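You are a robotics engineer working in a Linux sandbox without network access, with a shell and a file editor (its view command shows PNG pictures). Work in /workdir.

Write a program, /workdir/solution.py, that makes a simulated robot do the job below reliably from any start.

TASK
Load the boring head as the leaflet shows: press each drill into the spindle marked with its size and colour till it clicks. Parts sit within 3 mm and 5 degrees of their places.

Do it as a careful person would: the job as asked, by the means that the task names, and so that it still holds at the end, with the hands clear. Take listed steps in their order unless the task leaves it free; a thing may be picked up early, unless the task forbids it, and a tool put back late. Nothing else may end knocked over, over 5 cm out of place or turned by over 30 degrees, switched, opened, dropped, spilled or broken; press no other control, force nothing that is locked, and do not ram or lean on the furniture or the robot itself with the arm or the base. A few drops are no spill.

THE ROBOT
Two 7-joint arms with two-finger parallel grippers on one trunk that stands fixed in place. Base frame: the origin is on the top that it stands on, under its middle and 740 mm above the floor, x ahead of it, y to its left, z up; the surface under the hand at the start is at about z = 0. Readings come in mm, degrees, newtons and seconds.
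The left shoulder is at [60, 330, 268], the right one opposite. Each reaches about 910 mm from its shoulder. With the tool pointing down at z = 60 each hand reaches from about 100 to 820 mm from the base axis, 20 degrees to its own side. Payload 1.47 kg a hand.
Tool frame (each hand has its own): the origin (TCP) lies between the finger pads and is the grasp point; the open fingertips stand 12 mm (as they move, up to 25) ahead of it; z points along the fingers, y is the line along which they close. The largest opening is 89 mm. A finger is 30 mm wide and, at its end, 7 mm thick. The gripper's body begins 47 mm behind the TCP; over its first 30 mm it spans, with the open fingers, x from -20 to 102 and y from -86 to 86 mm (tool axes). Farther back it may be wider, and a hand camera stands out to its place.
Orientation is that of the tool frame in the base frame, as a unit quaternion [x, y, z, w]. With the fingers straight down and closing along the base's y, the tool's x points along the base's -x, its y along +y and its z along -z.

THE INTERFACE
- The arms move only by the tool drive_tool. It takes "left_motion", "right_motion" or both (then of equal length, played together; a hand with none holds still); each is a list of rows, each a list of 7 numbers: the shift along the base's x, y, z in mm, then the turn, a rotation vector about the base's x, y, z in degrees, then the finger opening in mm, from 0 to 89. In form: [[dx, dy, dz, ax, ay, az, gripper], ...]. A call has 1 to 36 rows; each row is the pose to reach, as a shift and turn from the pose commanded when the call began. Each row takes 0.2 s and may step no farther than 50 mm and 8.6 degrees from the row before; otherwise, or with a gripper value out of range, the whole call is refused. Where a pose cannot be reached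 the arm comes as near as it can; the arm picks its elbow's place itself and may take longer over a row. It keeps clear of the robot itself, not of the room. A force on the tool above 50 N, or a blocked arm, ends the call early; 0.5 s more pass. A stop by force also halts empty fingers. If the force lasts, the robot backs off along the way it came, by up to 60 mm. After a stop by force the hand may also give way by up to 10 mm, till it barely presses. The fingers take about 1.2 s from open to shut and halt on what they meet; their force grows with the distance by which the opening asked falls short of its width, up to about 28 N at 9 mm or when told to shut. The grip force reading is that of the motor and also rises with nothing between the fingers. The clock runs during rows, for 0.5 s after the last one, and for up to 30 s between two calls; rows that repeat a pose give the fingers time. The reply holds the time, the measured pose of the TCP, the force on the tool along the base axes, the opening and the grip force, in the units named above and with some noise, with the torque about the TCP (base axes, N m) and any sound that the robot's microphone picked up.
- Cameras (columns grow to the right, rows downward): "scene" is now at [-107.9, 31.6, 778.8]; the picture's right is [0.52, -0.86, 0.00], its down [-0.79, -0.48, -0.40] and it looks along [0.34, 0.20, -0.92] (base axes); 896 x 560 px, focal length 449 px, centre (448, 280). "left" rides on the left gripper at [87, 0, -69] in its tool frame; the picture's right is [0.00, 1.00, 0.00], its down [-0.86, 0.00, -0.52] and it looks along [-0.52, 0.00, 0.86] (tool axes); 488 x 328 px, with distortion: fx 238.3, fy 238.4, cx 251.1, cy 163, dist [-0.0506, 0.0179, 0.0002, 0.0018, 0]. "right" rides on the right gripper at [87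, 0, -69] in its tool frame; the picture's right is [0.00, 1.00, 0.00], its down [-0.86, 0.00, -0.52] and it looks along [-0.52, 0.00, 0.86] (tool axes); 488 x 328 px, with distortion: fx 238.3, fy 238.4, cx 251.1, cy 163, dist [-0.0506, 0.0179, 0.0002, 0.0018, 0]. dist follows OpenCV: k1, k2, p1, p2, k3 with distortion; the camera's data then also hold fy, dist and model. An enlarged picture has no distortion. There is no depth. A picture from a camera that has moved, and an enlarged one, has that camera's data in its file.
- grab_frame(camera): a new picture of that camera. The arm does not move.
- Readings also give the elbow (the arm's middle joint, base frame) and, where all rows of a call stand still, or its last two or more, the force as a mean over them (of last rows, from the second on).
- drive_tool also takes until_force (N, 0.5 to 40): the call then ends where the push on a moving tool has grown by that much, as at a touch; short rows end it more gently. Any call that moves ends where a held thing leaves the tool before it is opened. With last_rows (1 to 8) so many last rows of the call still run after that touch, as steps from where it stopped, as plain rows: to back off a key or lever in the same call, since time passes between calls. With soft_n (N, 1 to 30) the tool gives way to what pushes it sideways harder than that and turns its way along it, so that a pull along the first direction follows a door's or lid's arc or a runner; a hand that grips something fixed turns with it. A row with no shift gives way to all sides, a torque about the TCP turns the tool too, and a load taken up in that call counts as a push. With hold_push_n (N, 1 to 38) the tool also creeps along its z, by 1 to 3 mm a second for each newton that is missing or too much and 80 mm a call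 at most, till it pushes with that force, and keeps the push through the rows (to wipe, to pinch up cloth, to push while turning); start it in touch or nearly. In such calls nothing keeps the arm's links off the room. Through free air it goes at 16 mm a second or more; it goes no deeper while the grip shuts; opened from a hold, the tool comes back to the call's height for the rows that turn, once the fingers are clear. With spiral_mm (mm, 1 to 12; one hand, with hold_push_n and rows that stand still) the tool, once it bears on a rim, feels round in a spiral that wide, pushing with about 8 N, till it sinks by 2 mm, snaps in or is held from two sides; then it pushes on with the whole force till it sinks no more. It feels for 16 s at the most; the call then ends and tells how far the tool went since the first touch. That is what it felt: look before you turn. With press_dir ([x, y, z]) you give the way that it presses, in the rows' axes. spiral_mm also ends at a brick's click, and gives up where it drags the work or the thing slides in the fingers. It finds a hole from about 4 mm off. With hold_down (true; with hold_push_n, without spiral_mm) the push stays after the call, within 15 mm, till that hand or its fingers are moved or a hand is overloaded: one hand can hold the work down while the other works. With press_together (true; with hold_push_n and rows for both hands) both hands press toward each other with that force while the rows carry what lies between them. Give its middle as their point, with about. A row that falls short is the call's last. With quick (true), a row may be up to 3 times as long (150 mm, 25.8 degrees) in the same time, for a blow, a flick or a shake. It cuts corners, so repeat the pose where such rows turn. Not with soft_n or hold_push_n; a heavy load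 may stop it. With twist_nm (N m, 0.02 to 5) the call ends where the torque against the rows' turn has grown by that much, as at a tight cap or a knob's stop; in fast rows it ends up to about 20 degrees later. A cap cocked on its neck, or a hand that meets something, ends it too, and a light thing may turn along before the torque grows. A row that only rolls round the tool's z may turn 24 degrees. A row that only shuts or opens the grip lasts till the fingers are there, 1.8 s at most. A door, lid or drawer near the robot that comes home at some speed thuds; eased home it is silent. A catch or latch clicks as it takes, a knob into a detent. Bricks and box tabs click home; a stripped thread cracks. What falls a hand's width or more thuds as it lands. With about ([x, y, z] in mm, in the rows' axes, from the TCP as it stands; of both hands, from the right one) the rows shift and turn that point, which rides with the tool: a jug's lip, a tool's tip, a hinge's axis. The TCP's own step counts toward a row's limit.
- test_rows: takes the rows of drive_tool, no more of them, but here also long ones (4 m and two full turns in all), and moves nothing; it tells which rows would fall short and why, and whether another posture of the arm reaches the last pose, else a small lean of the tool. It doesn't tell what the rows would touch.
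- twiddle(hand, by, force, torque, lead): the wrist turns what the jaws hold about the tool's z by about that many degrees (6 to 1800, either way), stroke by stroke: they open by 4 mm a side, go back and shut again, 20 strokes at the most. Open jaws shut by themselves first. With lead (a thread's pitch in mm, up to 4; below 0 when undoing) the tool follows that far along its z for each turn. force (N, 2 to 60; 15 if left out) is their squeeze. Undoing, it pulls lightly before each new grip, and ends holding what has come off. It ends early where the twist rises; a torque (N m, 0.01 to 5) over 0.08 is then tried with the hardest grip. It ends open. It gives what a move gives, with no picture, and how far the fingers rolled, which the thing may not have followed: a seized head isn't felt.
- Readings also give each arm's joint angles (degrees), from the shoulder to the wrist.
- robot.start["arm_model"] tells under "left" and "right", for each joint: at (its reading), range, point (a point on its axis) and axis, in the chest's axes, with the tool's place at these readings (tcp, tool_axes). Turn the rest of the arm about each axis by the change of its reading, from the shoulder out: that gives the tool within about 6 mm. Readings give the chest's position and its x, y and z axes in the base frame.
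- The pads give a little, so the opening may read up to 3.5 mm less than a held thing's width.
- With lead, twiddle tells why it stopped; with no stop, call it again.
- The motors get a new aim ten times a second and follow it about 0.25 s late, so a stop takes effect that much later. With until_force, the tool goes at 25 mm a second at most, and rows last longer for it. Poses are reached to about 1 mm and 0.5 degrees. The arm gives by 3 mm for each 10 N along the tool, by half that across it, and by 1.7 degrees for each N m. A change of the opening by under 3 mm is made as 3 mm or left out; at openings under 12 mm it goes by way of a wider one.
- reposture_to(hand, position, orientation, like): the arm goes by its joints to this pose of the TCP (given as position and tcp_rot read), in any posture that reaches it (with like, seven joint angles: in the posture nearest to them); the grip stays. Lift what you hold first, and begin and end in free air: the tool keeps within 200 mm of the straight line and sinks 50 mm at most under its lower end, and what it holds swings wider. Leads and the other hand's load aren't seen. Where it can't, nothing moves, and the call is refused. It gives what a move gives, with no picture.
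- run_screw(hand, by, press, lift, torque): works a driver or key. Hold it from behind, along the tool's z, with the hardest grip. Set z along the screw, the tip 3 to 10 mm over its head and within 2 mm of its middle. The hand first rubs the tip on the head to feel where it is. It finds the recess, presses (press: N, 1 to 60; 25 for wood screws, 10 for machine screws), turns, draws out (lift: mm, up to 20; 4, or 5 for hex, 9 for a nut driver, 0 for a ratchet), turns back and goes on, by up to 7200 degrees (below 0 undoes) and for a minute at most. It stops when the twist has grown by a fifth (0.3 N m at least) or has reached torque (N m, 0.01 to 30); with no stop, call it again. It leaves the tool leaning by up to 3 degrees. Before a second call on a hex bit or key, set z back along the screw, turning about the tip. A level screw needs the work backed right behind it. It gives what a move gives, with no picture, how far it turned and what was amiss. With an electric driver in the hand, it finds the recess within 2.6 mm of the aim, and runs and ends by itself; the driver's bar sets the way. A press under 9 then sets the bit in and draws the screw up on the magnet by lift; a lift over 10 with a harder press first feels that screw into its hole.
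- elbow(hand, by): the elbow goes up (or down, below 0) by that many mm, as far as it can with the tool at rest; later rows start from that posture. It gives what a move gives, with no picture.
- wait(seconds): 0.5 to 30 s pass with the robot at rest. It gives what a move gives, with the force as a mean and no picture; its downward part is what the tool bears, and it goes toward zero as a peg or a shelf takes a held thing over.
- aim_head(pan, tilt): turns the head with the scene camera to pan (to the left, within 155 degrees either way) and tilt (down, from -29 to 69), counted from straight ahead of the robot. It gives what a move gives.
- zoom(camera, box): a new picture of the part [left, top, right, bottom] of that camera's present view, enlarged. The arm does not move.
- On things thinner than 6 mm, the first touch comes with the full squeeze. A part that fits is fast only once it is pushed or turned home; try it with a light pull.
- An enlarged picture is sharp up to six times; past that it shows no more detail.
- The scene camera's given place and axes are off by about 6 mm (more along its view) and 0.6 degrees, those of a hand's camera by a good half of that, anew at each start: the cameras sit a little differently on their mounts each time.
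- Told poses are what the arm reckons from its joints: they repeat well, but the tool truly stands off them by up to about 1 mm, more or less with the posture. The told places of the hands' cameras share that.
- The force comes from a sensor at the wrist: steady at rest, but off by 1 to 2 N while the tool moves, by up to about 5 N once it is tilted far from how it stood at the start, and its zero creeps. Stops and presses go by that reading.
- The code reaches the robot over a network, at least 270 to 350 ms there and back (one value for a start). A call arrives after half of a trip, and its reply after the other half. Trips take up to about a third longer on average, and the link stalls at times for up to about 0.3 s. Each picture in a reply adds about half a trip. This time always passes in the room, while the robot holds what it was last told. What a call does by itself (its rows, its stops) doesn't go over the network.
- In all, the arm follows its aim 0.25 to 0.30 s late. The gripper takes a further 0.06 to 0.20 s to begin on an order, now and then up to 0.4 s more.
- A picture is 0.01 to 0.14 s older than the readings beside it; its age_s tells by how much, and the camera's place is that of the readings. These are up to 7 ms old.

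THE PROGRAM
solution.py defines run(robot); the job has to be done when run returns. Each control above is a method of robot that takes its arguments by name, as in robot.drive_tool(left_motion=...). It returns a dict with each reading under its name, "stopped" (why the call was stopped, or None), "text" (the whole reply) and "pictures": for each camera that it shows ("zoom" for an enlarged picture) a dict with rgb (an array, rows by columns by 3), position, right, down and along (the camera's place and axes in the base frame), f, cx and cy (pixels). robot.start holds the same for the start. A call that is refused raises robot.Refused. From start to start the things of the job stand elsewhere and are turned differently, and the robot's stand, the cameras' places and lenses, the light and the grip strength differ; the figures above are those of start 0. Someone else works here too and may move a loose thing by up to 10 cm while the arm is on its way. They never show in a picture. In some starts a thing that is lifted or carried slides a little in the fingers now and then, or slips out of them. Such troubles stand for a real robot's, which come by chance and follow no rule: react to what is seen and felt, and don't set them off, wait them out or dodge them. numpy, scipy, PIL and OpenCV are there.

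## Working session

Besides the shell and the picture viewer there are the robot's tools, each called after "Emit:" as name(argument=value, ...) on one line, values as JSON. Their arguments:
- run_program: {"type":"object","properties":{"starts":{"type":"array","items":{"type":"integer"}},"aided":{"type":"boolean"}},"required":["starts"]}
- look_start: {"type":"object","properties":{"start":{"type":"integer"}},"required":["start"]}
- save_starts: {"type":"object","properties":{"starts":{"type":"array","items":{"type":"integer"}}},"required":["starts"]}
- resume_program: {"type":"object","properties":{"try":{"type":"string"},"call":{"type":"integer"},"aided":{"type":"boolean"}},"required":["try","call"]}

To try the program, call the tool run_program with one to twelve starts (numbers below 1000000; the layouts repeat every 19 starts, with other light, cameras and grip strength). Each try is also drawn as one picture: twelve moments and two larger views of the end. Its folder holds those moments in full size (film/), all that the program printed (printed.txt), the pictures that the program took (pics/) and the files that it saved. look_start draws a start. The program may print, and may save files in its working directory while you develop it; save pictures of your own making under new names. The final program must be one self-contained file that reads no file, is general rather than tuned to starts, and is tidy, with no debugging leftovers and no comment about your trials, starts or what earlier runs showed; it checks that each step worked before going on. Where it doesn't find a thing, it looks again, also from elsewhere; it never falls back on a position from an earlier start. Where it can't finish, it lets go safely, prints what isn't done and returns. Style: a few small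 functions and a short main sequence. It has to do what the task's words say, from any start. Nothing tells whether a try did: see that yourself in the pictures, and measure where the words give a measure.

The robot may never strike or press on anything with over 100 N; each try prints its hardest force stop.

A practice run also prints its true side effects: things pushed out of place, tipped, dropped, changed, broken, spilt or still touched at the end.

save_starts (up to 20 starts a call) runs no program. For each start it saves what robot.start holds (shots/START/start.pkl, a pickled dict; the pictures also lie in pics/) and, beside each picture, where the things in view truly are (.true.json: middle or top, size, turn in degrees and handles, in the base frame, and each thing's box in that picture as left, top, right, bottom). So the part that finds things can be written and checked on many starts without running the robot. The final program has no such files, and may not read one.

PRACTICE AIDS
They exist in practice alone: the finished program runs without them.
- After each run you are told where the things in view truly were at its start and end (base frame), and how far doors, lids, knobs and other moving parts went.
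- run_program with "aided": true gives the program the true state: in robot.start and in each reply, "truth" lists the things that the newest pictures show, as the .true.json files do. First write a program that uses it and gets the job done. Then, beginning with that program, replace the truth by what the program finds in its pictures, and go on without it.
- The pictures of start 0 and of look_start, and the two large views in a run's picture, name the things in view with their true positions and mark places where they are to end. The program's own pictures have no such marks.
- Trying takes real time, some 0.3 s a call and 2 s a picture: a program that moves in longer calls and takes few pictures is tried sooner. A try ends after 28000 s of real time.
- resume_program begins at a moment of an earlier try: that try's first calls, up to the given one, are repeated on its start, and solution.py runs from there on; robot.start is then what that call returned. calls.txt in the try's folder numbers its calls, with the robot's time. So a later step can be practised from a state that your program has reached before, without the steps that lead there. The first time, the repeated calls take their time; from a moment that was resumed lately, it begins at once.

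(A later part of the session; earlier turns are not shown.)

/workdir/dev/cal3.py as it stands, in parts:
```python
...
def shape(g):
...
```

Emit:
run_program(starts=[225,226,227,228,229,230,231,232,233,234,235,236])

```text
start 225: the program ran to its end; ended at 830 s after 380 calls; force stops 0; side effects: none; picture: runs/036_start225/film.png
truly, at the start (base frame, mm): thick drill middle [242.0, -75.0, 55.0], turned -90.0 degrees; thin drill middle [147.0, -10.0, 10.0], turned 94.0 degrees; thin drill middle [156.0, -204.0, 10.0], turned -23.0 degrees; thin drill middle [377.0, -161.0, 10.0], turned -149.0 degrees; thick drill middle [297.0, -50.0, 55.0], turned -90.0 degrees; cam borer middle [283.0, -243.0, 10.0], turned -79.0 degrees; hinge borer middle [347.0, -18.0, 13.0], turned 2.0 degrees; boring head leaflet middle [505.0, 131.0, 133.0], turned -98.0 degrees; drill block middle [270.0, -100.0, 15.0], turned -90.0 degrees; torch middle [540.0, -380.0, 22.0], turned -110.0 degrees; chuck box middle [660.0, -310.0, 25.0], turned -86.0 degrees; collet box middle [660.0, -460.0, 20.0], turned -97.0 degrees
truly, at the end (base frame, mm): thick drill middle [270.0, 158.0, 114.0], turned -90.0 degrees; thin drill middle [270.0, 254.0, 106.0], turned 13.0 degrees; thin drill middle [270.0, 222.0, 106.0], turned -19.0 degrees; thin drill middle [270.0, 190.0, 106.0], turned -1.0 degrees; thick drill middle [270.0, 286.0, 114.0], turned -88.0 degrees; cam borer middle [270.0, 126.0, 109.0], turned -11.0 degrees; hinge borer middle [270.0, 94.0, 111.0], turned -89.0 degrees; torch middle [540.0, -380.0, 22.0], turned -110.0 degrees; folding rule middle [500.0, 570.0, 17.0], turned -78.0 degrees; boring head leaflet middle [505.0, 131.0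, 133.0], turned -98.0 degrees
All seven drills are home.

start 226: the program ran to its end; ended at 860 s after 399 calls; force stops 0; side effects: none; picture: runs/036_start226/film.png
truly, at the start (base frame, mm): thick drill middle [316.0, -16.0, 55.0], turned -111.0 degrees; thin drill middle [363.0, -164.0, 10.0], turned 16.0 degrees; thin drill middle [172.0, -181.0, 10.0], turned -91.0 degrees; thin drill middle [187.0, -125.0, 10.0], turned 83.0 degrees; thick drill middle [376.0, -12.0, 55.0], turned -111.0 degrees; cam borer middle [173.0, 75.0, 10.0], turned -142.0 degrees; hinge borer middle [276.0, -168.0, 13.0], turned -77.0 degrees; boring head leaflet middle [574.0, 96.0, 133.0], turned -98.0 degrees; torch middle [540.0, -330.0, 22.0], turned -110.0 degrees; drill block middle [333.0, -49.0, 15.0], turned -111.0 degrees; chuck box middle [660.0, -260.0, 25.0], turned -86.0 degrees; collet box middle [660.0, -410.0, 20.0], turned -97.0 degrees
truly, at the end (base frame, mm): thick drill middle [270.0, 336.0, 114.0], turned -79.0 degrees; thin drill middle [270.0, 240.0, 106.0], turned -79.0 degrees; thin drill middle [270.0, 272.0, 106.0], turned -14.0 degrees; thin drill middle [270.0, 304.0, 106.0], turned -1.0 degrees; thick drill middle [270.0, 208.0, 114.0], turned -110.0 degrees; cam borer middle [270.0, 176.0, 109.0], turned -12.0 degrees; hinge borer middle [270.0, 144.0, 111.0], turned -90.0 degrees; torch middle [540.0, -330.0, 22.0], turned -110.0 degrees; folding rule middle [500.0, 620.0, 17.0], turned -78.0 degrees
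Spindle 4: the right hand got no proper hold of the red 5 mm drill.
All seven drills are home.

start 227: the program ran to its end; ended at 850 s after 381 calls; force stops 0; side effects: none; picture: runs/036_start227/film.png
truly, at the start (base frame, mm): thick drill middle [314.0, -51.0, 55.0], turned -86.0 degrees; thin drill middle [183.0, -251.0, 10.0], turned 9.0 degrees; thin drill middle [238.0, -219.0, 10.0], turned -6.0 degrees; thin drill middle [186.0, 25.0, 10.0], turned -123.0 degrees; thick drill middle [367.0, -22.0, 55.0], turned -86.0 degrees; cam borer middle [248.0, -264.0, 10.0], turned -51.0 degrees; hinge borer middle [345.0, 66.0, 13.0], turned 102.0 degrees; boring head leaflet middle [598.0, 133.0, 133.0], turned -90.0 degrees; drill block middle [343.0, -74.0, 15.0], turned -86.0 degrees
truly, at the end (base frame, mm): thick drill middle [270.0, 158.0, 114.0], turned -82.0 degrees; thin drill middle [270.0, 190.0, 106.0], turned 13.0 degrees; thin drill middle [270.0, 222.0, 106.0], turned -11.0 degrees; thin drill middle [270.0, 254.0, 106.0], turned -4.0 degrees; thick drill middle [270.0, 286.0, 114.0], turned -84.0 degrees; cam borer middle [270.0, 126.0, 109.0], turned -11.0 degrees; hinge borer middle [270.0, 93.0, 111.0], turned 168.0 degrees; torch middle [540.0, -380.0, 22.0], turned -110.0 degrees; folding rule middle [500.0, 570.0, 17.0], turned -78.0 degrees
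All seven drills are home.

start 228: the program ran to its end; ended at 763 s after 339 calls; force stops 0; side effects: none; picture: runs/036_start228/film.png
truly, at the start (base frame, mm): thick drill middle [198.0, 16.0, 55.0], turned -89.0 degrees; thin drill middle [346.0, 58.0, 10.0], turned -125.0 degrees; thin drill middle [171.0, -115.0, 10.0], turned -79.0 degrees; thin drill middle [331.0, -63.0, 10.0], turned 4.0 degrees; thick drill middle [253.0, 42.0, 55.0], turned -89.0 degrees; cam borer middle [305.0, 119.0, 10.0], turned 76.0 degrees; hinge borer middle [107.0, -73.0, 13.0], turned 14.0 degrees; boring head leaflet middle [513.0, 134.0, 133.0], turned -93.0 degrees; drill block middle [226.0, -9.0, 15.0], turned -89.0 degrees; torch middle [490.0, -280.0, 22.0], turned -110.0 degrees; chuck box middle [610.0, -210.0, 25.0], turned -86.0 degrees; stop pin box middle [610.0, 530.0, 23.0], turned -95.0 degrees; collet box middle [610.0, -360.0, 20.0], turned -97.0 degrees; folding rule middle [450.0, 670.0, 17.0], turned -78.0 degrees
truly, at the end (base frame, mm): thick drill middle [220.0, 258.0, 114.0], turned -59.0 degrees; thin drill middle [220.0, 354.0, 106.0], turned -10.0 degrees; thin drill middle [220.0, 322.0, 106.0], turned -14.0 degrees; thin drill middle [220.0, 290.0, 106.0], turned 10.0 degrees; thick drill middle [220.0, 386.0, 114.0], turned -58.0 degrees; cam borer middle [220.0, 226.0, 109.0], turned 11.0 degrees; hinge borer middle [220.0, 194.0, 111.0], turned -89.0 degrees; torch middle [490.0, -280.0, 22.0], turned -110.0 degrees; folding rule middle [450.0, 670.0, 17.0], turned -78.0 degrees; boring head leaflet middle [513.0, 134.0, 133.0], turned -93.0 degrees
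All seven drills are home.

start 229: the program ran to its end; ended at 984 s after 424 calls; force stops 0; side effects: none; picture: runs/036_start229/film.png
truly, at the start (base frame, mm): thick drill middle [211.0, -96.0, 55.0], turned -76.0 degrees; thin drill middle [340.0, -195.0, 10.0], turned -145.0 degrees; thin drill middle [188.0, 40.0, 18.0], turned 3.0 degrees; thin drill middle [217.0, -250.0, 10.0], turned -9.0 degrees; thick drill middle [258.0, -59.0, 55.0], turned -76.0 degrees; cam borer middle [121.0, 4.0, 10.0], turned 95.0 degrees; hinge borer middle [147.0, -150.0, 13.0], turned 95.0 degrees; boring head leaflet middle [547.0, 121.0, 133.0], turned -88.0 degrees; torch middle [490.0, -380.0, 22.0], turned -110.0 degrees; drill block middle [244.0, -114.0, 15.0], turned -76.0 degrees; chuck box middle [610.0, -310.0, 25.0], turned -86.0 degrees; stop pin box middle [610.0, 430.0, 23.0], turned -95.0 degrees; collet box middle [610.0, -460.0, 20.0], turned -97.0 degrees
truly, at the end (base frame, mm): thick drill middle [220.0, 158.0, 114.0], turned -77.0 degrees; thin drill middle [220.0, 190.0, 106.0], turned -13.0 degrees; thin drill middle [220.0, 222.0, 106.0], turned -11.0 degrees; thin drill middle [220.0, 254.0, 106.0], turned -10.0 degrees; thick drill middle [220.0, 286.0, 114.0], turned -46.0 degrees; cam borer middle [220.0, 126.0, 109.0], turned -11.0 degrees; hinge borer middle [220.0, 93.0, 111.0], turned -90.0 degrees; torch middle [490.0, -380.0, 22.0], turned -110.0 degrees; folding rule middle [450.0, 570.0, 17.0], turned -78.0 degrees; stop pin box middle [610.0, 430.0, 23.0], turned -95.0 degrees; collet box middle [610.0, -460.0, 20.0], turned -97.0 degrees
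All seven drills are home.

start 230: the program ran to its end; ended at 1111 s after 454 calls; force stops 0; side effects: none; picture: runs/036_start230/film.png
truly, at the start (base frame, mm): thick drill middle [192.0, 25.0, 55.0], turned -90.0 degrees; thin drill middle [286.0, 57.0, 10.0], turned 105.0 degrees; thin drill middle [152.0, 144.0, 10.0], turned -176.0 degrees; thin drill middle [131.0, -18.0, 10.0], turned -175.0 degrees; thick drill middle [247.0, 50.0, 55.0], turned -90.0 degrees; cam borer middle [321.0, -82.0, 10.0], turned -65.0 degrees; hinge borer middle [127.0, 43.0, 13.0], turned -175.0 degrees; boring head leaflet middle [448.0, 230.0, 133.0], turned -99.0 degrees; stop pin box middle [610.0, 530.0, 23.0], turned -95.0 degrees; folding rule middle [450.0, 670.0, 17.0], turned -78.0 degrees; drill block middle [220.0, 0.0, 15.0], turned -90.0 degrees; steel parts dish middle [580.0, 710.0, 21.0], turned -90.0 degrees
truly, at the end (base frame, mm): thick drill middle [220.0, 386.0, 114.0], turned -60.0 degrees; thin drill middle [220.0, 290.0, 106.0], turned -35.0 degrees; thin drill middle [220.0, 322.0, 106.0], turned 76.0 degrees; thin drill middle [220.0, 354.0, 106.0], turned -15.0 degrees; thick drill middle [220.0, 258.0, 114.0], turned 11.0 degrees; cam borer middle [220.0, 226.0, 109.0], turned -22.0 degrees; hinge borer middle [220.0, 195.0, 111.0], turned -89.0 degrees; boring head leaflet middle [448.0, 230.0, 133.0], turned -99.0 degrees; torch middle [490.0, -280.0, 22.0], turned -110.0 degrees; folding rule middle [450.0, 670.0, 17.0], turned -78.0 degrees
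Spindle 1: the black 8 mm drill slipped out of the left hand.
All seven drills are home.

start 231: the program ran to its end; ended at 765 s after 346 calls; force stops 0; side effects: none; picture: runs/036_start231/film.png
truly, at the start (base frame, mm): thick drill middle [248.0, 65.0, 55.0], turned -93.0 degrees; thin drill middle [155.0, 31.0, 10.0], turned -19.0 degrees; thin drill middle [324.0, -88.0, 10.0], turned 148.0 degrees; thin drill middle [298.0, 195.0, 18.0], turned -180.0 degrees; thick drill middle [304.0, 88.0, 55.0], turned -93.0 degrees; cam borer middle [396.0, 112.0, 10.0], turned -40.0 degrees; hinge borer middle [196.0, -74.0, 13.0], turned 1.0 degrees; boring head leaflet middle [589.0, 297.0, 133.0], turned -85.0 degrees; drill block middle [274.0, 39.0, 15.0], turned -93.0 degrees; torch middle [540.0, -230.0, 22.0], turned -110.0 degrees; chuck box middle [660.0, -160.0, 25.0], turned -86.0 degrees
truly, at the end (base frame, mm): thick drill middle [270.0, 308.0, 114.0], turned -92.0 degrees; thin drill middle [270.0, 404.0, 106.0], turned -1.0 degrees; thin drill middle [270.0, 372.0, 106.0], turned 12.0 degrees; thin drill middle [270.0, 340.0, 106.0], turned -15.0 degrees; thick drill middle [270.0, 436.0, 114.0], turned -93.0 degrees; cam borer middle [270.0, 276.0, 109.0], turned 11.0 degrees; hinge borer middle [270.0, 244.0, 111.0], turned -90.0 degrees; boring head leaflet middle [589.0, 297.0, 133.0], turned -85.0 degrees; small roller middle [320.0, -730.0, 24.0], turned -90.0 degrees; torch middle [540.0, -230.0, 22.0], turned -110.0 degrees; paint brush middle [510.0, -650.0, 8.0], turned -98.0 degrees
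All seven drills are home.

start 232: the program ran to its end; ended at 1143 s after 497 calls; force stops 0; side effects: none; picture: runs/036_start232/film.png
truly, at the start (base frame, mm): thick drill middle [204.0, -37.0, 55.0], turned -95.0 degrees; thin drill middle [301.0, -21.0, 10.0], turned 92.0 degrees; thin drill middle [416.0, 64.0, 10.0], turned 167.0 degrees; thin drill middle [345.0, 67.0, 10.0], turned -180.0 degrees; thick drill middle [261.0, -17.0, 55.0], turned -95.0 degrees; cam borer middle [265.0, 101.0, 12.0], turned -119.0 degrees; hinge borer middle [148.0, -180.0, 13.0], turned 70.0 degrees; drill block middle [230.0, -65.0, 15.0], turned -95.0 degrees; boring head leaflet middle [626.0, 109.0, 133.0], turned -96.0 degrees; torch middle [590.0, -330.0, 22.0], turned -110.0 degrees
truly, at the end (base frame, mm): thick drill middle [320.0, 208.0, 114.0], turned -98.0 degrees; thin drill middle [320.0, 240.0, 106.0], turned 123.0 degrees; thin drill middle [320.0, 272.0, 106.0], turned -69.0 degrees; thin drill middle [320.0, 304.0, 106.0], turned -32.0 degrees; thick drill middle [320.0, 336.0, 114.0], turned -65.0 degrees; cam borer middle [320.0, 176.0, 109.0], turned 55.0 degrees; hinge borer middle [320.0, 144.0, 111.0], turned -114.0 degrees; torch middle [590.0, -330.0, 22.0], turned -110.0 degrees; folding rule middle [550.0, 620.0, 17.0], turned -78.0 degrees
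Spindle 4: the right hand got no proper hold of the red 5 mm drill.
Spindle 4: the red 5 mm drill slipped out of the right hand.
Spindle 4: the red 5 mm drill slipped out of the right hand.
Spindle 3: the black 5 mm drill slipped out of the right hand.
Spindle 7: the black 35 mm borer slipped out of the right hand.
All seven drills are home.

start 233: the program ran to its end; ended at 1013 s after 428 calls; force stops 0; side effects: none; picture: runs/036_start233/film.png
truly, at the start (base frame, mm): thick drill middle [242.0, -75.0, 55.0], turned -90.0 degrees; thin drill middle [154.0, -80.0, 10.0], turned 70.0 degrees; thin drill middle [309.0, -246.0, 10.0], turned 125.0 degrees; thin drill middle [198.0, -117.0, 10.0], turned -109.0 degrees; thick drill middle [297.0, -50.0, 55.0], turned -90.0 degrees; cam borer middle [166.0, -19.0, 10.0], turned -150.0 degrees; hinge borer middle [282.0, 47.0, 21.0], turned 89.0 degrees; boring head leaflet middle [510.0, 21.0, 133.0], turned -100.0 degrees; drill block middle [270.0, -100.0, 15.0], turned -90.0 degrees
truly, at the end (base frame, mm): thick drill middle [270.0, 158.0, 114.0], turned 142.0 degrees; thin drill middle [270.0, 190.0, 106.0], turned 19.0 degrees; thin drill middle [270.0, 222.0, 106.0], turned -3.0 degrees; thin drill middle [270.0, 254.0, 106.0], turned -15.0 degrees; thick drill middle [270.0, 286.0, 114.0], turned -98.0 degrees; cam borer middle [270.0, 126.0, 109.0], turned -12.0 degrees; hinge borer middle [270.0, 94.0, 111.0], turned -89.0 degrees; torch middle [540.0, -380.0, 22.0], turned -110.0 degrees; folding rule middle [500.0, 570.0, 17.0], turned -78.0 degrees
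Spindle 1: the black 8 mm drill slipped out of the left hand.
Spindle 7: the black 35 mm borer slipped out of the right hand.
All seven drills are home.

start 234: the program ran to its end; ended at 820 s after 377 calls; force stops 0; side effects: none; picture: runs/036_start234/film.png
truly, at the start (base frame, mm): thick drill middle [221.0, -141.0, 55.0], turned -88.0 degrees; thin drill middle [225.0, -328.0, 10.0], turned -48.0 degrees; thin drill middle [131.0, -27.0, 10.0], turned -123.0 degrees; thin drill middle [252.0, 6.0, 18.0], turned -15.0 degrees; thick drill middle [275.0, -114.0, 55.0], turned -88.0 degrees; cam borer middle [336.0, -176.0, 10.0], turned 18.0 degrees; hinge borer middle [285.0, -280.0, 13.0], turned 104.0 degrees; boring head leaflet middle [533.0, 94.0, 133.0], turned -88.0 degrees; drill block middle [249.0, -165.0, 15.0], turned -88.0 degrees; torch middle [490.0, -430.0, 22.0], turned -110.0 degrees; chuck box middle [610.0, -360.0, 25.0], turned -86.0 degrees
truly, at the end (base frame, mm): thick drill middle [220.0, 108.0, 114.0], turned -87.0 degrees; thin drill middle [220.0, 204.0, 106.0], turned -14.0 degrees; thin drill middle [220.0, 172.0, 106.0], turned -12.0 degrees; thin drill middle [220.0, 140.0, 106.0], turned -4.0 degrees; thick drill middle [220.0, 236.0, 114.0], turned -58.0 degrees; cam borer middle [220.0, 75.0, 109.0], turned -11.0 degrees; hinge borer middle [220.0, 43.0, 111.0], turned -90.0 degrees; folding rule middle [450.0, 520.0, 17.0], turned -78.0 degrees; torch middle [490.0, -430.0, 22.0], turned -110.0 degrees; drill block middle [249.0, -165.0, 15.0], turned -88.0 degrees; steel parts dish middle [580.0, 560.0, 21.0], turned -90.0 degrees; stop pin box middle [610.0, 380.0, 23.0],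 turned -95.0 degrees; chuck box middle [610.0, -360.0, 25.0], turned -86.0 degrees
All seven drills are home.

start 235: the program ran to its end; ended at 819 s after 363 calls; force stops 0; side effects: none; picture: runs/036_start235/film.png
truly, at the start (base frame, mm): thick drill middle [192.0, 25.0, 55.0], turned -90.0 degrees; thin drill middle [315.0, 66.0, 10.0], turned -7.0 degrees; thin drill middle [106.0, 6.0, 10.0], turned -56.0 degrees; thin drill middle [104.0, -84.0, 10.0], turned -4.0 degrees; thick drill middle [247.0, 50.0, 55.0], turned -90.0 degrees; cam borer middle [297.0, -134.0, 10.0], turned -128.0 degrees; hinge borer middle [292.0, -14.0, 13.0], turned 14.0 degrees; boring head leaflet middle [503.0, 131.0, 133.0], turned -88.0 degrees; chuck box middle [610.0, -210.0, 25.0], turned -86.0 degrees; drill block middle [220.0, 0.0, 15.0], turned -90.0 degrees; torch middle [490.0, -280.0, 22.0], turned -110.0 degrees
truly, at the end (base frame, mm): thick drill middle [220.0, 258.0, 114.0], turned -59.0 degrees; thin drill middle [220.0, 354.0, 106.0], turned 0.0 degrees; thin drill middle [220.0, 322.0, 106.0], turned 20.0 degrees; thin drill middle [220.0, 290.0, 106.0], turned 0.0 degrees; thick drill middle [220.0, 386.0, 114.0], turned -59.0 degrees; cam borer middle [220.0, 226.0, 109.0], turned -12.0 degrees; hinge borer middle [220.0, 193.0, 111.0], turned -141.0 degrees; torch middle [490.0, -280.0, 22.0], turned -110.0 degrees; folding rule middle [450.0, 670.0, 17.0], turned -78.0 degrees; boring head leaflet middle [503.0, 131.0, 133.0], turned -88.0 degrees
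All seven drills are home.

start 236: the program ran to its end; ended at 809 s after 377 calls; force stops 0; side effects: none; picture: runs/036_start236/film.png
truly, at the start (base frame, mm): thick drill middle [292.0, -125.0, 55.0], turned -90.0 degrees; thin drill middle [195.0, -188.0, 10.0], turned -175.0 degrees; thin drill middle [197.0, -80.0, 10.0], turned -35.0 degrees; thin drill middle [329.0, -35.0, 10.0], turned -97.0 degrees; thick drill middle [347.0, -100.0, 55.0], turned -90.0 degrees; cam borer middle [240.0, -138.0, 10.0], turned 133.0 degrees; hinge borer middle [392.0, -82.0, 13.0], turned 164.0 degrees; drill block middle [320.0, -150.0, 15.0], turned -90.0 degrees; boring head leaflet middle [581.0, -42.0, 133.0], turned -83.0 degrees; torch middle [590.0, -430.0, 22.0], turned -110.0 degrees; chuck box middle [710.0, -360.0, 25.0], turned -86.0 degrees; stop pin box middle [710.0, 380.0, 23.0], turned -95.0 degrees
truly, at the end (base frame, mm): thick drill middle [320.0, 108.0, 114.0], turned -90.0 degrees; thin drill middle [320.0, 140.0, 106.0], turned 11.0 degrees; thin drill middle [320.0, 172.0, 106.0], turned -1.0 degrees; thin drill middle [320.0, 204.0, 106.0], turned 153.0 degrees; thick drill middle [320.0, 236.0, 114.0], turned -90.0 degrees; cam borer middle [320.0, 76.0, 109.0], turned -19.0 degrees; hinge borer middle [320.0, 43.0, 111.0], turned -90.0 degrees; folding rule middle [550.0, 520.0, 17.0], turned -78.0 degrees; drill block middle [320.0, -150.0, 15.0], turned -90.0 degrees; torch middle [590.0, -430.0, 22.0], turned -110.0 degrees
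All seven drills are home.
```

View /workdir/runs/036_start232/film.png

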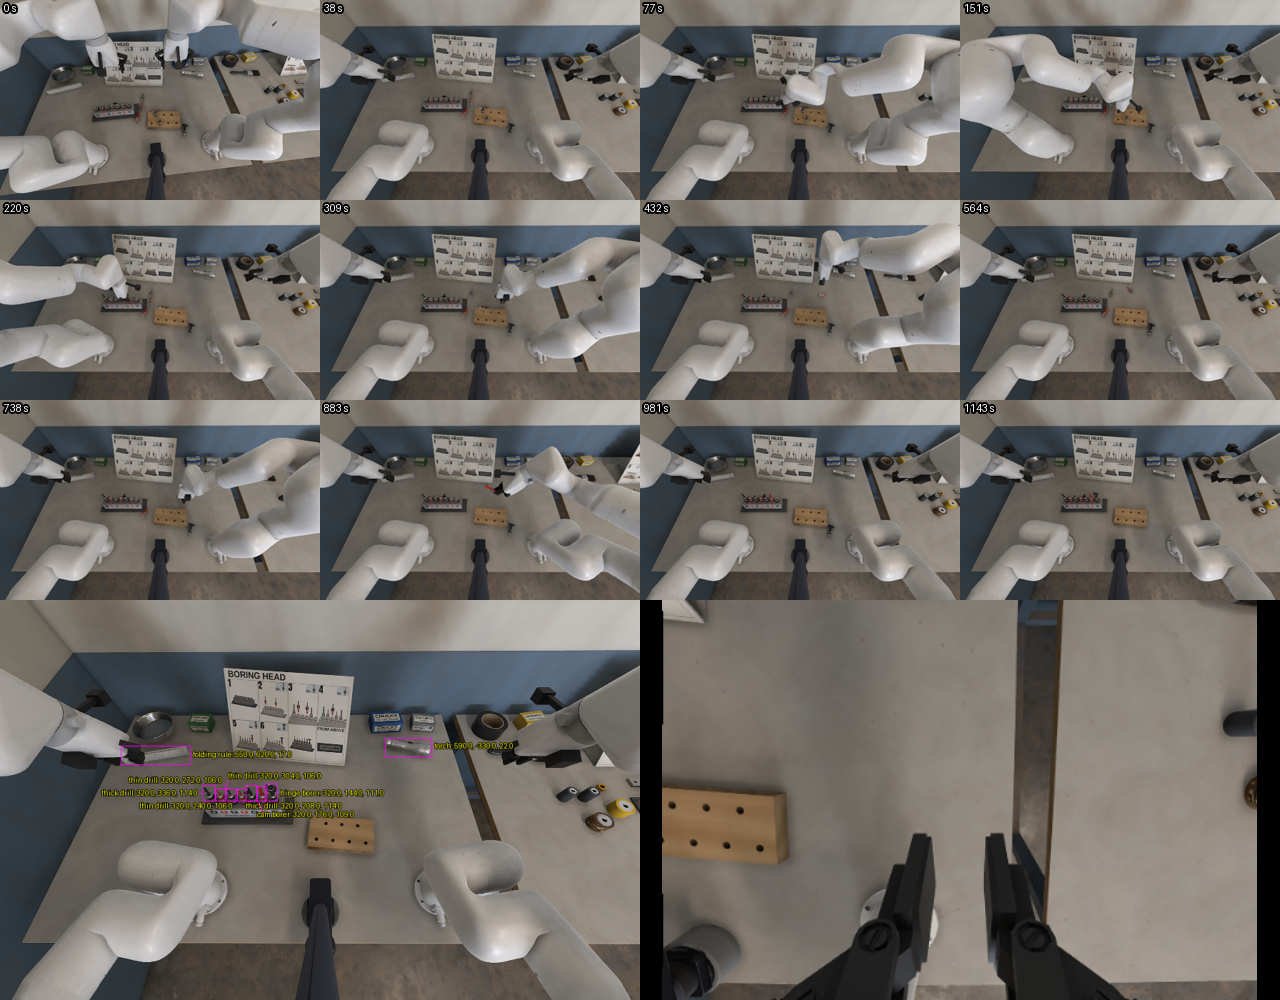

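```bash
cd /workdir/runs; ls 036_start232 036_start232/film | head -40; sed -n 1,5p 036_start232/calls.txt | cut -c1-300; for d in 036_start*; do echo "$d thuds: $(grep -c -i thud $d/calls.txt) clicks: $(grep -c -i -E 'snap|click' $d/calls.txt)"; done; md5sum /workdir/solution.py
```

```text
036_start232:
calls.txt
film
film.png
pics
printed.txt
solution.py

036_start232/film:
00_0s.png
01_38s.png
02_77s.png
03_151s.png
04_220s.png
05_309s.png
06_432s.png
07_564s.png
08_738s.png
09_883s.png
10_981s.png
11_1143s.png
1 1.3 s drive_tool
2 3.2 s drive_tool
3 7.0 s reposture_to
4 10.8 s reposture_to
5 12.1 s aim_head
036_start225 thuds: 0 clicks: 0
036_start226 thuds: 0 clicks: 0
036_start227 thuds: 0 clicks: 0
036_start228 thuds: 0 clicks: 0
036_start229 thuds: 0 clicks: 0
036_start230 thuds: 0 clicks: 0
036_start231 thuds: 0 clicks: 0
036_start232 thuds: 0 clicks: 0
036_start233 thuds: 0 clicks: 0
036_start234 thuds: 0 clicks: 0
036_start235 thuds: 0 clicks: 0
036_start236 thuds: 0 clicks: 0
936daf5ae4b3d2b3d8c0dff97ff3ecb1  /workdir/solution.py
```

Emit:
run_program(starts=[237,238,239,240,241,242,243,244,245,246,247,248])

```text
start 237: the program ran to its end; ended at 914 s after 410 calls; force stops 0; side effects: none; picture: runs/037_start237/film.png
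truly, at the start (base frame, mm): thick drill middle [128.0, -65.0, 55.0], turned -81.0 degrees; thin drill middle [248.0, -35.0, 10.0], turned 46.0 degrees; thin drill middle [230.0, -81.0, 10.0], turned 88.0 degrees; thin drill middle [237.0, 14.0, 10.0], turned -40.0 degrees; thick drill middle [178.0, -32.0, 55.0], turned -81.0 degrees; cam borer middle [261.0, -122.0, 10.0], turned 113.0 degrees; hinge borer middle [131.0, 35.0, 13.0], turned -90.0 degrees; boring head leaflet middle [452.0, 106.0, 133.0], turned -101.0 degrees; torch middle [540.0, -380.0, 22.0], turned -110.0 degrees; chuck box middle [660.0, -310.0, 25.0], turned -86.0 degrees; drill block middle [159.0, -86.0, 15.0], turned -81.0 degrees
truly, at the end (base frame, mm): thick drill middle [270.0, 158.0, 114.0], turned -79.0 degrees; thin drill middle [270.0, 254.0, 106.0], turned -34.0 degrees; thin drill middle [270.0, 222.0, 106.0], turned 11.0 degrees; thin drill middle [270.0, 190.0, 106.0], turned -73.0 degrees; thick drill middle [270.0, 286.0, 114.0], turned -80.0 degrees; cam borer middle [270.0, 126.0, 109.0], turned -11.0 degrees; hinge borer middle [270.0, 93.0, 111.0], turned 168.0 degrees; torch middle [540.0, -380.0, 22.0], turned -110.0 degrees; folding rule middle [500.0, 570.0, 17.0], turned -78.0 degrees; boring head leaflet middle [452.0, 106.0, 133.0], turned -101.0 degrees
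All seven drills are home.

start 238: the program ran to its end; ended at 816 s after 386 calls; force stops 0; side effects: none; picture: runs/037_start238/film.png
truly, at the start (base frame, mm): thick drill middle [202.0, -84.0, 55.0], turned -80.0 degrees; thin drill middle [437.0, -69.0, 10.0], turned -32.0 degrees; thin drill middle [296.0, -87.0, 10.0], turned -76.0 degrees; thin drill middle [416.0, -243.0, 10.0], turned -126.0 degrees; thick drill middle [251.0, -49.0, 55.0], turned -80.0 degrees; cam borer middle [354.0, -303.0, 10.0], turned 45.0 degrees; hinge borer middle [169.0, -231.0, 13.0], turned -119.0 degrees; boring head leaflet middle [623.0, 27.0, 133.0], turned -87.0 degrees; drill block middle [233.0, -103.0, 15.0], turned -80.0 degrees
truly, at the end (base frame, mm): thick drill middle [320.0, 108.0, 114.0], turned -80.0 degrees; thin drill middle [320.0, 140.0, 106.0], turned -8.0 degrees; thin drill middle [320.0, 172.0, 106.0], turned -21.0 degrees; thin drill middle [320.0, 204.0, 106.0], turned -2.0 degrees; thick drill middle [320.0, 236.0, 114.0], turned -80.0 degrees; cam borer middle [320.0, 76.0, 109.0], turned -36.0 degrees; hinge borer middle [320.0, 43.0, 111.0], turned -116.0 degrees; folding rule middle [550.0, 520.0, 17.0], turned -78.0 degrees; torch middle [590.0, -430.0, 22.0], turned -110.0 degrees
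Spindle 6: the red 15 mm borer slipped out of the right hand.
All seven drills are home.

start 239: the program ran to its end; ended at 790 s after 365 calls; force stops 0; side effects: none; picture: runs/037_start239/film.png
truly, at the start (base frame, mm): thick drill middle [192.0, -25.0, 55.0], turned -90.0 degrees; thin drill middle [172.0, 68.0, 10.0], turned -67.0 degrees; thin drill middle [257.0, 65.0, 10.0], turned -109.0 degrees; thin drill middle [119.0, 13.0, 10.0], turned -54.0 degrees; thick drill middle [248.0, 0.0, 55.0], turned -90.0 degrees; cam borer middle [336.0, -40.0, 10.0], turned 164.0 degrees; hinge borer middle [309.0, -142.0, 13.0], turned -7.0 degrees; boring head leaflet middle [492.0, 131.0, 133.0], turned -96.0 degrees; chuck box middle [610.0, -260.0, 25.0], turned -86.0 degrees; torch middle [490.0, -330.0, 22.0], turned -110.0 degrees; drill block middle [220.0, -50.0, 15.0], turned -90.0 degrees; collet box middle [610.0, -410.0, 20.0], turned -97.0 degrees; stop pin box middle [610.0, 480.0, 23.0], turned -95.0 degrees
truly, at the end (base frame, mm): thick drill middle [220.0, 336.0, 114.0], turned -59.0 degrees; thin drill middle [220.0, 240.0, 106.0], turned -79.0 degrees; thin drill middle [220.0, 272.0, 106.0], turned -22.0 degrees; thin drill middle [220.0, 304.0, 106.0], turned -1.0 degrees; thick drill middle [220.0, 207.0, 114.0], turned -90.0 degrees; cam borer middle [220.0, 176.0, 109.0], turned -11.0 degrees; hinge borer middle [220.0, 144.0, 111.0], turned -90.0 degrees; torch middle [490.0, -330.0, 22.0], turned -110.0 degrees; folding rule middle [450.0, 620.0, 17.0], turned -78.0 degrees; boring head leaflet middle [492.0, 131.0, 133.0], turned -96.0 degrees; stop pin box middle [610.0, 480.0, 23.0], turned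 -95.0 degrees; collet box middle [610.0, -410.0, 20.0], turned -97.0 degrees
All seven drills are home.

start 240: the program ran to its end; ended at 836 s after 386 calls; force stops 0; side effects: none; picture: runs/037_start240/film.png
truly, at the start (base frame, mm): thick drill middle [203.0, -113.0, 55.0], turned -113.0 degrees; thin drill middle [317.0, -139.0, 10.0], turned -45.0 degrees; thin drill middle [318.0, -316.0, 10.0], turned -33.0 degrees; thin drill middle [177.0, -33.0, 10.0], turned 32.0 degrees; thick drill middle [263.0, -112.0, 55.0], turned -113.0 degrees; cam borer middle [121.0, -51.0, 10.0], turned 138.0 degrees; hinge borer middle [85.0, -110.0, 13.0], turned 36.0 degrees; boring head leaflet middle [538.0, 74.0, 133.0], turned -69.0 degrees; torch middle [590.0, -430.0, 22.0], turned -110.0 degrees; drill block middle [218.0, -147.0, 15.0], turned -113.0 degrees; chuck box middle [710.0, -360.0, 25.0], turned -86.0 degrees; collet box middle [710.0, -510.0, 20.0], turned -97.0 degrees
truly, at the end (base frame, mm): thick drill middle [320.0, 236.0, 114.0], turned -81.0 degrees; thin drill middle [320.0, 204.0, 106.0], turned -169.0 degrees; thin drill middle [320.0, 172.0, 106.0], turned -2.0 degrees; thin drill middle [320.0, 140.0, 106.0], turned -12.0 degrees; thick drill middle [320.0, 108.0, 114.0], turned -113.0 degrees; cam borer middle [320.0, 76.0, 109.0], turned 13.0 degrees; hinge borer middle [320.0, 44.0, 111.0], turned -91.0 degrees; folding rule middle [550.0, 520.0, 17.0], turned -78.0 degrees; torch middle [590.0, -430.0, 22.0], turned -110.0 degrees; drill block middle [218.0, -147.0, 15.0], turned -113.0 degrees
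Spindle 2: the red 5 mm drill slipped out of the right hand.
All seven drills are home.

start 241: the program ran to its end; ended at 989 s after 459 calls; force stops 0; side effects: none; picture: runs/037_start241/film.png
truly, at the start (base frame, mm): thick drill middle [142.0, -125.0, 55.0], turned -90.0 degrees; thin drill middle [142.0, -225.0, 47.0], turned 125.0 degrees; thin drill middle [252.0, -127.0, 10.0], turned 58.0 degrees; thin drill middle [115.0, -31.0, 10.0], turned 167.0 degrees; thick drill middle [197.0, -100.0, 55.0], turned -90.0 degrees; cam borer middle [186.0, -290.0, 10.0], turned -24.0 degrees; hinge borer middle [35.0, -179.0, 13.0], turned 32.0 degrees; boring head leaflet middle [482.0, 26.0, 133.0], turned -87.0 degrees; torch middle [440.0, -430.0, 22.0], turned -110.0 degrees; collet box middle [560.0, -510.0, 20.0], turned -97.0 degrees; chuck box middle [560.0, -360.0, 25.0], turned -86.0 degrees
truly, at the end (base frame, mm): thick drill middle [170.0, 108.0, 114.0], turned -90.0 degrees; thin drill middle [170.0, 204.0, 106.0], turned -76.0 degrees; thin drill middle [170.0, 172.0, 106.0], turned -170.0 degrees; thin drill middle [170.0, 140.0, 106.0], turned -10.0 degrees; thick drill middle [170.0, 236.0, 114.0], turned 121.0 degrees; cam borer middle [170.0, 76.0, 109.0], turned 12.0 degrees; hinge borer middle [170.0, 43.0, 111.0], turned -90.0 degrees; folding rule middle [400.0, 520.0, 17.0], turned -78.0 degrees; torch middle [440.0, -430.0, 22.0], turned -110.0 degrees; stop pin box middle [560.0, 380.0, 23.0], turned -95.0 degrees; chuck box middle [560.0, -360.0, 25.0], turned -86.0 degrees; steel parts dish middle [530.0, 560.0, 21.0], turned -90.0 degrees; collet box middle [560.0, -510.0, 20.0], turned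 -97.0 degrees; drill block middle [170.0, -150.0, 15.0], turned -90.0 degrees
Spindle 6: the red 15 mm borer slipped out of the right hand.
All seven drills are home.

start 242: the program ran to its end; ended at 952 s after 419 calls; force stops 0; side effects: none; picture: runs/037_start242/film.png
truly, at the start (base frame, mm): thick drill middle [180.0, -37.0, 55.0], turned -96.0 degrees; thin drill middle [322.0, -212.0, 10.0], turned 45.0 degrees; thin drill middle [141.0, -21.0, 10.0], turned -88.0 degrees; thin drill middle [298.0, -4.0, 10.0], turned 142.0 degrees; thick drill middle [237.0, -17.0, 55.0], turned -96.0 degrees; cam borer middle [121.0, -140.0, 10.0], turned 165.0 degrees; hinge borer middle [102.0, -183.0, 13.0], turned 2.0 degrees; boring head leaflet middle [495.0, 128.0, 133.0], turned -95.0 degrees; drill block middle [205.0, -64.0, 15.0], turned -96.0 degrees; torch middle [490.0, -380.0, 22.0], turned -110.0 degrees
truly, at the end (base frame, mm): thick drill middle [220.0, 158.0, 114.0], turned -98.0 degrees; thin drill middle [220.0, 254.0, 106.0], turned 1.0 degrees; thin drill middle [220.0, 222.0, 106.0], turned -47.0 degrees; thin drill middle [220.0, 190.0, 106.0], turned 81.0 degrees; thick drill middle [220.0, 286.0, 114.0], turned -65.0 degrees; cam borer middle [220.0, 126.0, 109.0], turned -11.0 degrees; hinge borer middle [220.0, 93.0, 111.0], turned -90.0 degrees; torch middle [490.0, -380.0, 22.0], turned -110.0 degrees; folding rule middle [450.0, 570.0, 17.0], turned -78.0 degrees; boring head leaflet middle [495.0, 128.0, 133.0], turned -95.0 degrees; stop pin box middle [610.0, 430.0, 23.0], turned -95.0 degrees; collet box middle [610.0, -460.0, 20.0], turned -97.0 degrees
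Spindle 4: the red 5 mm drill is not where it was expected.
All seven drills are home.

start 243: the program ran to its end; ended at 765 s after 347 calls; force stops 0; side effects: none; picture: runs/037_start243/film.png
truly, at the start (base frame, mm): thick drill middle [212.0, 109.0, 55.0], turned -86.0 degrees; thin drill middle [114.0, 70.0, 10.0], turned 64.0 degrees; thin drill middle [315.0, -8.0, 10.0], turned -106.0 degrees; thin drill middle [313.0, 102.0, 10.0], turned -106.0 degrees; thick drill middle [265.0, 137.0, 55.0], turned -86.0 degrees; cam borer middle [326.0, 55.0, 10.0], turned -52.0 degrees; hinge borer middle [117.0, -46.0, 13.0], turned -173.0 degrees; boring head leaflet middle [510.0, 250.0, 133.0], turned -96.0 degrees; chuck box middle [610.0, -160.0, 25.0], turned -86.0 degrees; stop pin box middle [610.0, 580.0, 23.0], turned -95.0 degrees; torch middle [490.0, -230.0, 22.0], turned -110.0 degrees; folding rule middle [450.0, 720.0, 17.0], turned -78.0 degrees; drill block middle [241.0, 86.0, 15.0], turned -86.0 degrees
truly, at the end (base frame, mm): thick drill middle [220.0, 308.0, 114.0], turned -56.0 degrees; thin drill middle [220.0, 404.0, 106.0], turned -1.0 degrees; thin drill middle [220.0, 372.0, 106.0], turned -4.0 degrees; thin drill middle [220.0, 340.0, 106.0], turned 14.0 degrees; thick drill middle [220.0, 436.0, 114.0], turned -86.0 degrees; cam borer middle [220.0, 276.0, 109.0], turned -11.0 degrees; hinge borer middle [220.0, 244.0, 111.0], turned -90.0 degrees; boring head leaflet middle [510.0, 250.0, 133.0], turned -96.0 degrees; torch middle [490.0, -230.0, 22.0], turned -110.0 degrees; small roller middle [270.0, -730.0, 24.0], turned -90.0 degrees; paint brush middle [460.0, -650.0, 8.0], turned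 -98.0 degrees; duct tape middle [590.0, -570.0, 24.0], turned -90.0 degrees
All seven drills are home.

start 244: the program ran to its end; ended at 825 s after 381 calls; force stops 0; side effects: none; picture: runs/037_start244/film.png
truly, at the start (base frame, mm): thick drill middle [242.0, -75.0, 55.0], turned -90.0 degrees; thin drill middle [147.0, -10.0, 10.0], turned 94.0 degrees; thin drill middle [156.0, -204.0, 10.0], turned -23.0 degrees; thin drill middle [377.0, -161.0, 10.0], turned -149.0 degrees; thick drill middle [297.0, -50.0, 55.0], turned -90.0 degrees; cam borer middle [283.0, -243.0, 10.0], turned -79.0 degrees; hinge borer middle [347.0, -18.0, 13.0], turned 2.0 degrees; boring head leaflet middle [505.0, 131.0, 133.0], turned -98.0 degrees; drill block middle [270.0, -100.0, 15.0], turned -90.0 degrees; torch middle [540.0, -380.0, 22.0], turned -110.0 degrees
truly, at the end (base frame, mm): thick drill middle [270.0, 158.0, 114.0], turned -77.0 degrees; thin drill middle [270.0, 254.0, 106.0], turned 14.0 degrees; thin drill middle [270.0, 222.0, 106.0], turned 12.0 degrees; thin drill middle [270.0, 190.0, 106.0], turned -2.0 degrees; thick drill middle [270.0, 286.0, 114.0], turned -88.0 degrees; cam borer middle [270.0, 126.0, 109.0], turned -10.0 degrees; hinge borer middle [270.0, 93.0, 111.0], turned -90.0 degrees; torch middle [540.0, -380.0, 22.0], turned -110.0 degrees; folding rule middle [500.0, 570.0, 17.0], turned -78.0 degrees; boring head leaflet middle [505.0, 131.0, 133.0], turned -98.0 degrees
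Spindle 6: the red 15 mm borer slipped out of the right hand.
All seven drills are home.

start 245: the program ran to its end; ended at 788 s after 365 calls; force stops 0; side effects: none; picture: runs/037_start245/film.png
truly, at the start (base frame, mm): thick drill middle [316.0, -16.0, 55.0], turned -111.0 degrees; thin drill middle [363.0, -164.0, 10.0], turned 16.0 degrees; thin drill middle [172.0, -181.0, 10.0], turned -91.0 degrees; thin drill middle [187.0, -125.0, 10.0], turned 83.0 degrees; thick drill middle [376.0, -12.0, 55.0], turned -111.0 degrees; cam borer middle [173.0, 75.0, 10.0], turned -142.0 degrees; hinge borer middle [276.0, -168.0, 13.0], turned -77.0 degrees; boring head leaflet middle [574.0, 96.0, 133.0], turned -98.0 degrees; drill block middle [333.0, -49.0, 15.0], turned -111.0 degrees; torch middle [540.0, -330.0, 22.0], turned -110.0 degrees
truly, at the end (base frame, mm): thick drill middle [270.0, 336.0, 114.0], turned -80.0 degrees; thin drill middle [270.0, 240.0, 106.0], turned -11.0 degrees; thin drill middle [270.0, 272.0, 106.0], turned 13.0 degrees; thin drill middle [270.0, 304.0, 106.0], turned -2.0 degrees; thick drill middle [270.0, 208.0, 114.0], turned -109.0 degrees; cam borer middle [270.0, 176.0, 109.0], turned -11.0 degrees; hinge borer middle [270.0, 143.0, 111.0], turned -90.0 degrees; torch middle [540.0, -330.0, 22.0], turned -110.0 degrees; folding rule middle [500.0, 620.0, 17.0], turned -78.0 degrees
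All seven drills are home.

start 246: the program ran to its end; ended at 934 s after 430 calls; force stops 0; side effects: none; picture: runs/037_start246/film.png
truly, at the start (base frame, mm): thick drill middle [314.0, -52.0, 55.0], turned -86.0 degrees; thin drill middle [183.0, -251.0, 10.0], turned 9.0 degrees; thin drill middle [238.0, -219.0, 10.0], turned -6.0 degrees; thin drill middle [186.0, 25.0, 10.0], turned -123.0 degrees; thick drill middle [367.0, -23.0, 55.0], turned -86.0 degrees; cam borer middle [248.0, -264.0, 10.0], turned -51.0 degrees; hinge borer middle [345.0, 65.0, 13.0], turned 102.0 degrees; boring head leaflet middle [598.0, 132.0, 133.0], turned -90.0 degrees; drill block middle [343.0, -74.0, 15.0], turned -86.0 degrees; torch middle [540.0, -380.0, 22.0], turned -110.0 degrees; stop pin box middle [660.0, 430.0, 23.0], turned -95.0 degrees
truly, at the end (base frame, mm): thick drill middle [270.0, 158.0, 114.0], turned -84.0 degrees; thin drill middle [270.0, 190.0, 106.0], turned -170.0 degrees; thin drill middle [270.0, 222.0, 106.0], turned -10.0 degrees; thin drill middle [270.0, 254.0, 106.0], turned -6.0 degrees; thick drill middle [270.0, 286.0, 114.0], turned -85.0 degrees; cam borer middle [270.0, 126.0, 109.0], turned -11.0 degrees; hinge borer middle [270.0, 94.0, 111.0], turned 167.0 degrees; torch middle [540.0, -380.0, 22.0], turned -110.0 degrees; folding rule middle [500.0, 570.0, 17.0], turned -78.0 degrees
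Spindle 4: the right hand got no proper hold of the red 5 mm drill.
Spindle 7: the black 35 mm borer is not where it was expected.
All seven drills are home.

start 247: the program ran to its end; ended at 884 s after 384 calls; force stops 0; side effects: none; picture: runs/037_start247/film.png
truly, at the start (base frame, mm): thick drill middle [198.0, 16.0, 55.0], turned -89.0 degrees; thin drill middle [346.0, 58.0, 10.0], turned -125.0 degrees; thin drill middle [171.0, -115.0, 10.0], turned -79.0 degrees; thin drill middle [331.0, -63.0, 10.0], turned 4.0 degrees; thick drill middle [253.0, 42.0, 55.0], turned -89.0 degrees; cam borer middle [305.0, 119.0, 10.0], turned 76.0 degrees; hinge borer middle [107.0, -73.0, 13.0], turned 14.0 degrees; boring head leaflet middle [513.0, 134.0, 133.0], turned -93.0 degrees; drill block middle [226.0, -9.0, 15.0], turned -89.0 degrees; torch middle [490.0, -280.0, 22.0], turned -110.0 degrees; chuck box middle [610.0, -210.0, 25.0], turned -86.0 degrees
truly, at the end (base frame, mm): thick drill middle [220.0, 258.0, 114.0], turned -57.0 degrees; thin drill middle [220.0, 354.0, 106.0], turned -9.0 degrees; thin drill middle [220.0, 322.0, 106.0], turned -22.0 degrees; thin drill middle [220.0, 290.0, 106.0], turned -8.0 degrees; thick drill middle [220.0, 386.0, 114.0], turned -59.0 degrees; cam borer middle [220.0, 226.0, 109.0], turned 11.0 degrees; hinge borer middle [220.0, 194.0, 111.0], turned -166.0 degrees; torch middle [490.0, -280.0, 22.0], turned -110.0 degrees; folding rule middle [450.0, 670.0, 17.0], turned -78.0 degrees; boring head leaflet middle [513.0, 134.0, 133.0], turned -93.0 degrees
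Spindle 7: the black 35 mm borer slipped out of the right hand.
All seven drills are home.

start 248: the program ran to its end; ended at 1000 s after 448 calls; force stops 0; side effects: none; picture: runs/037_start248/film.png
truly, at the start (base frame, mm): thick drill middle [211.0, -96.0, 55.0], turned -76.0 degrees; thin drill middle [340.0, -195.0, 10.0], turned -145.0 degrees; thin drill middle [188.0, 40.0, 18.0], turned 3.0 degrees; thin drill middle [217.0, -250.0, 10.0], turned -9.0 degrees; thick drill middle [258.0, -59.0, 55.0], turned -76.0 degrees; cam borer middle [121.0, 4.0, 10.0], turned 95.0 degrees; hinge borer middle [147.0, -150.0, 13.0], turned 95.0 degrees; boring head leaflet middle [547.0, 121.0, 133.0], turned -88.0 degrees; drill block middle [244.0, -114.0, 15.0], turned -76.0 degrees; torch middle [490.0, -380.0, 22.0], turned -110.0 degrees
truly, at the end (base frame, mm): thick drill middle [220.0, 158.0, 114.0], turned -77.0 degrees; thin drill middle [220.0, 190.0, 106.0], turned -13.0 degrees; thin drill middle [220.0, 222.0, 106.0], turned 19.0 degrees; thin drill middle [220.0, 254.0, 106.0], turned -12.0 degrees; thick drill middle [220.0, 286.0, 114.0], turned -46.0 degrees; cam borer middle [220.0, 126.0, 109.0], turned -12.0 degrees; hinge borer middle [220.0, 93.0, 111.0], turned -90.0 degrees; torch middle [490.0, -380.0, 22.0], turned -110.0 degrees; folding rule middle [450.0, 570.0, 17.0], turned -78.0 degrees; stop pin box middle [610.0, 430.0, 23.0], turned -95.0 degrees; collet box middle [610.0, -460.0, 20.0], turned -97.0 degrees
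Spindle 3: the right hand got no proper hold of the black 5 mm drill.
All seven drills are home.
```

```bash
cd /workdir/runs; echo slips $(cat 03[67]_start*/printed.txt | grep -c 'slipped') in $(grep -l slipped 03[67]_start*/printed.txt | wc -l) tries; echo missed $(cat 03[67]_start*/printed.txt | grep -c 'no proper hold'); echo unexpected $(cat 03[67]_start*/printed.txt | grep -c 'not where'); cat 03[67]_start*/printed.txt | grep -v -E 'slipped|no proper hold|not where' | sort | uniq -c; md5sum /workdir/solution.py 036_start225/solution.py 037_start248/solution.py
python - <<'E'
import glob,cv2,numpy as np
tiles=[]
for d in sorted(glob.glob('/workdir/runs/037_start*')):
    im=cv2.imread(sorted(glob.glob(d+'/film/*.png'))[-1]); h,w=im.shape[:2]
    t=cv2.resize(im[int(h*.40):int(h*.72),int(w*.22):int(w*.54)],(480,300),interpolation=cv2.INTER_CUBIC)
    cv2.putText(t,d[-3:],(5,22),0,.7,(0,255,255),2); tiles.append(t)
cv2.imwrite('/workdir/dev/ends037.png',np.vstack([np.hstack(tiles[i:i+3]) for i in range(0,12,3)]))
E
```

```text
slips 12 in 8 tries
missed 4
unexpected 2
     24 All seven drills are home.
936daf5ae4b3d2b3d8c0dff97ff3ecb1  /workdir/solution.py
936daf5ae4b3d2b3d8c0dff97ff3ecb1  036_start225/solution.py
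936daf5ae4b3d2b3d8c0dff97ff3ecb1  037_start248/solution.py
```

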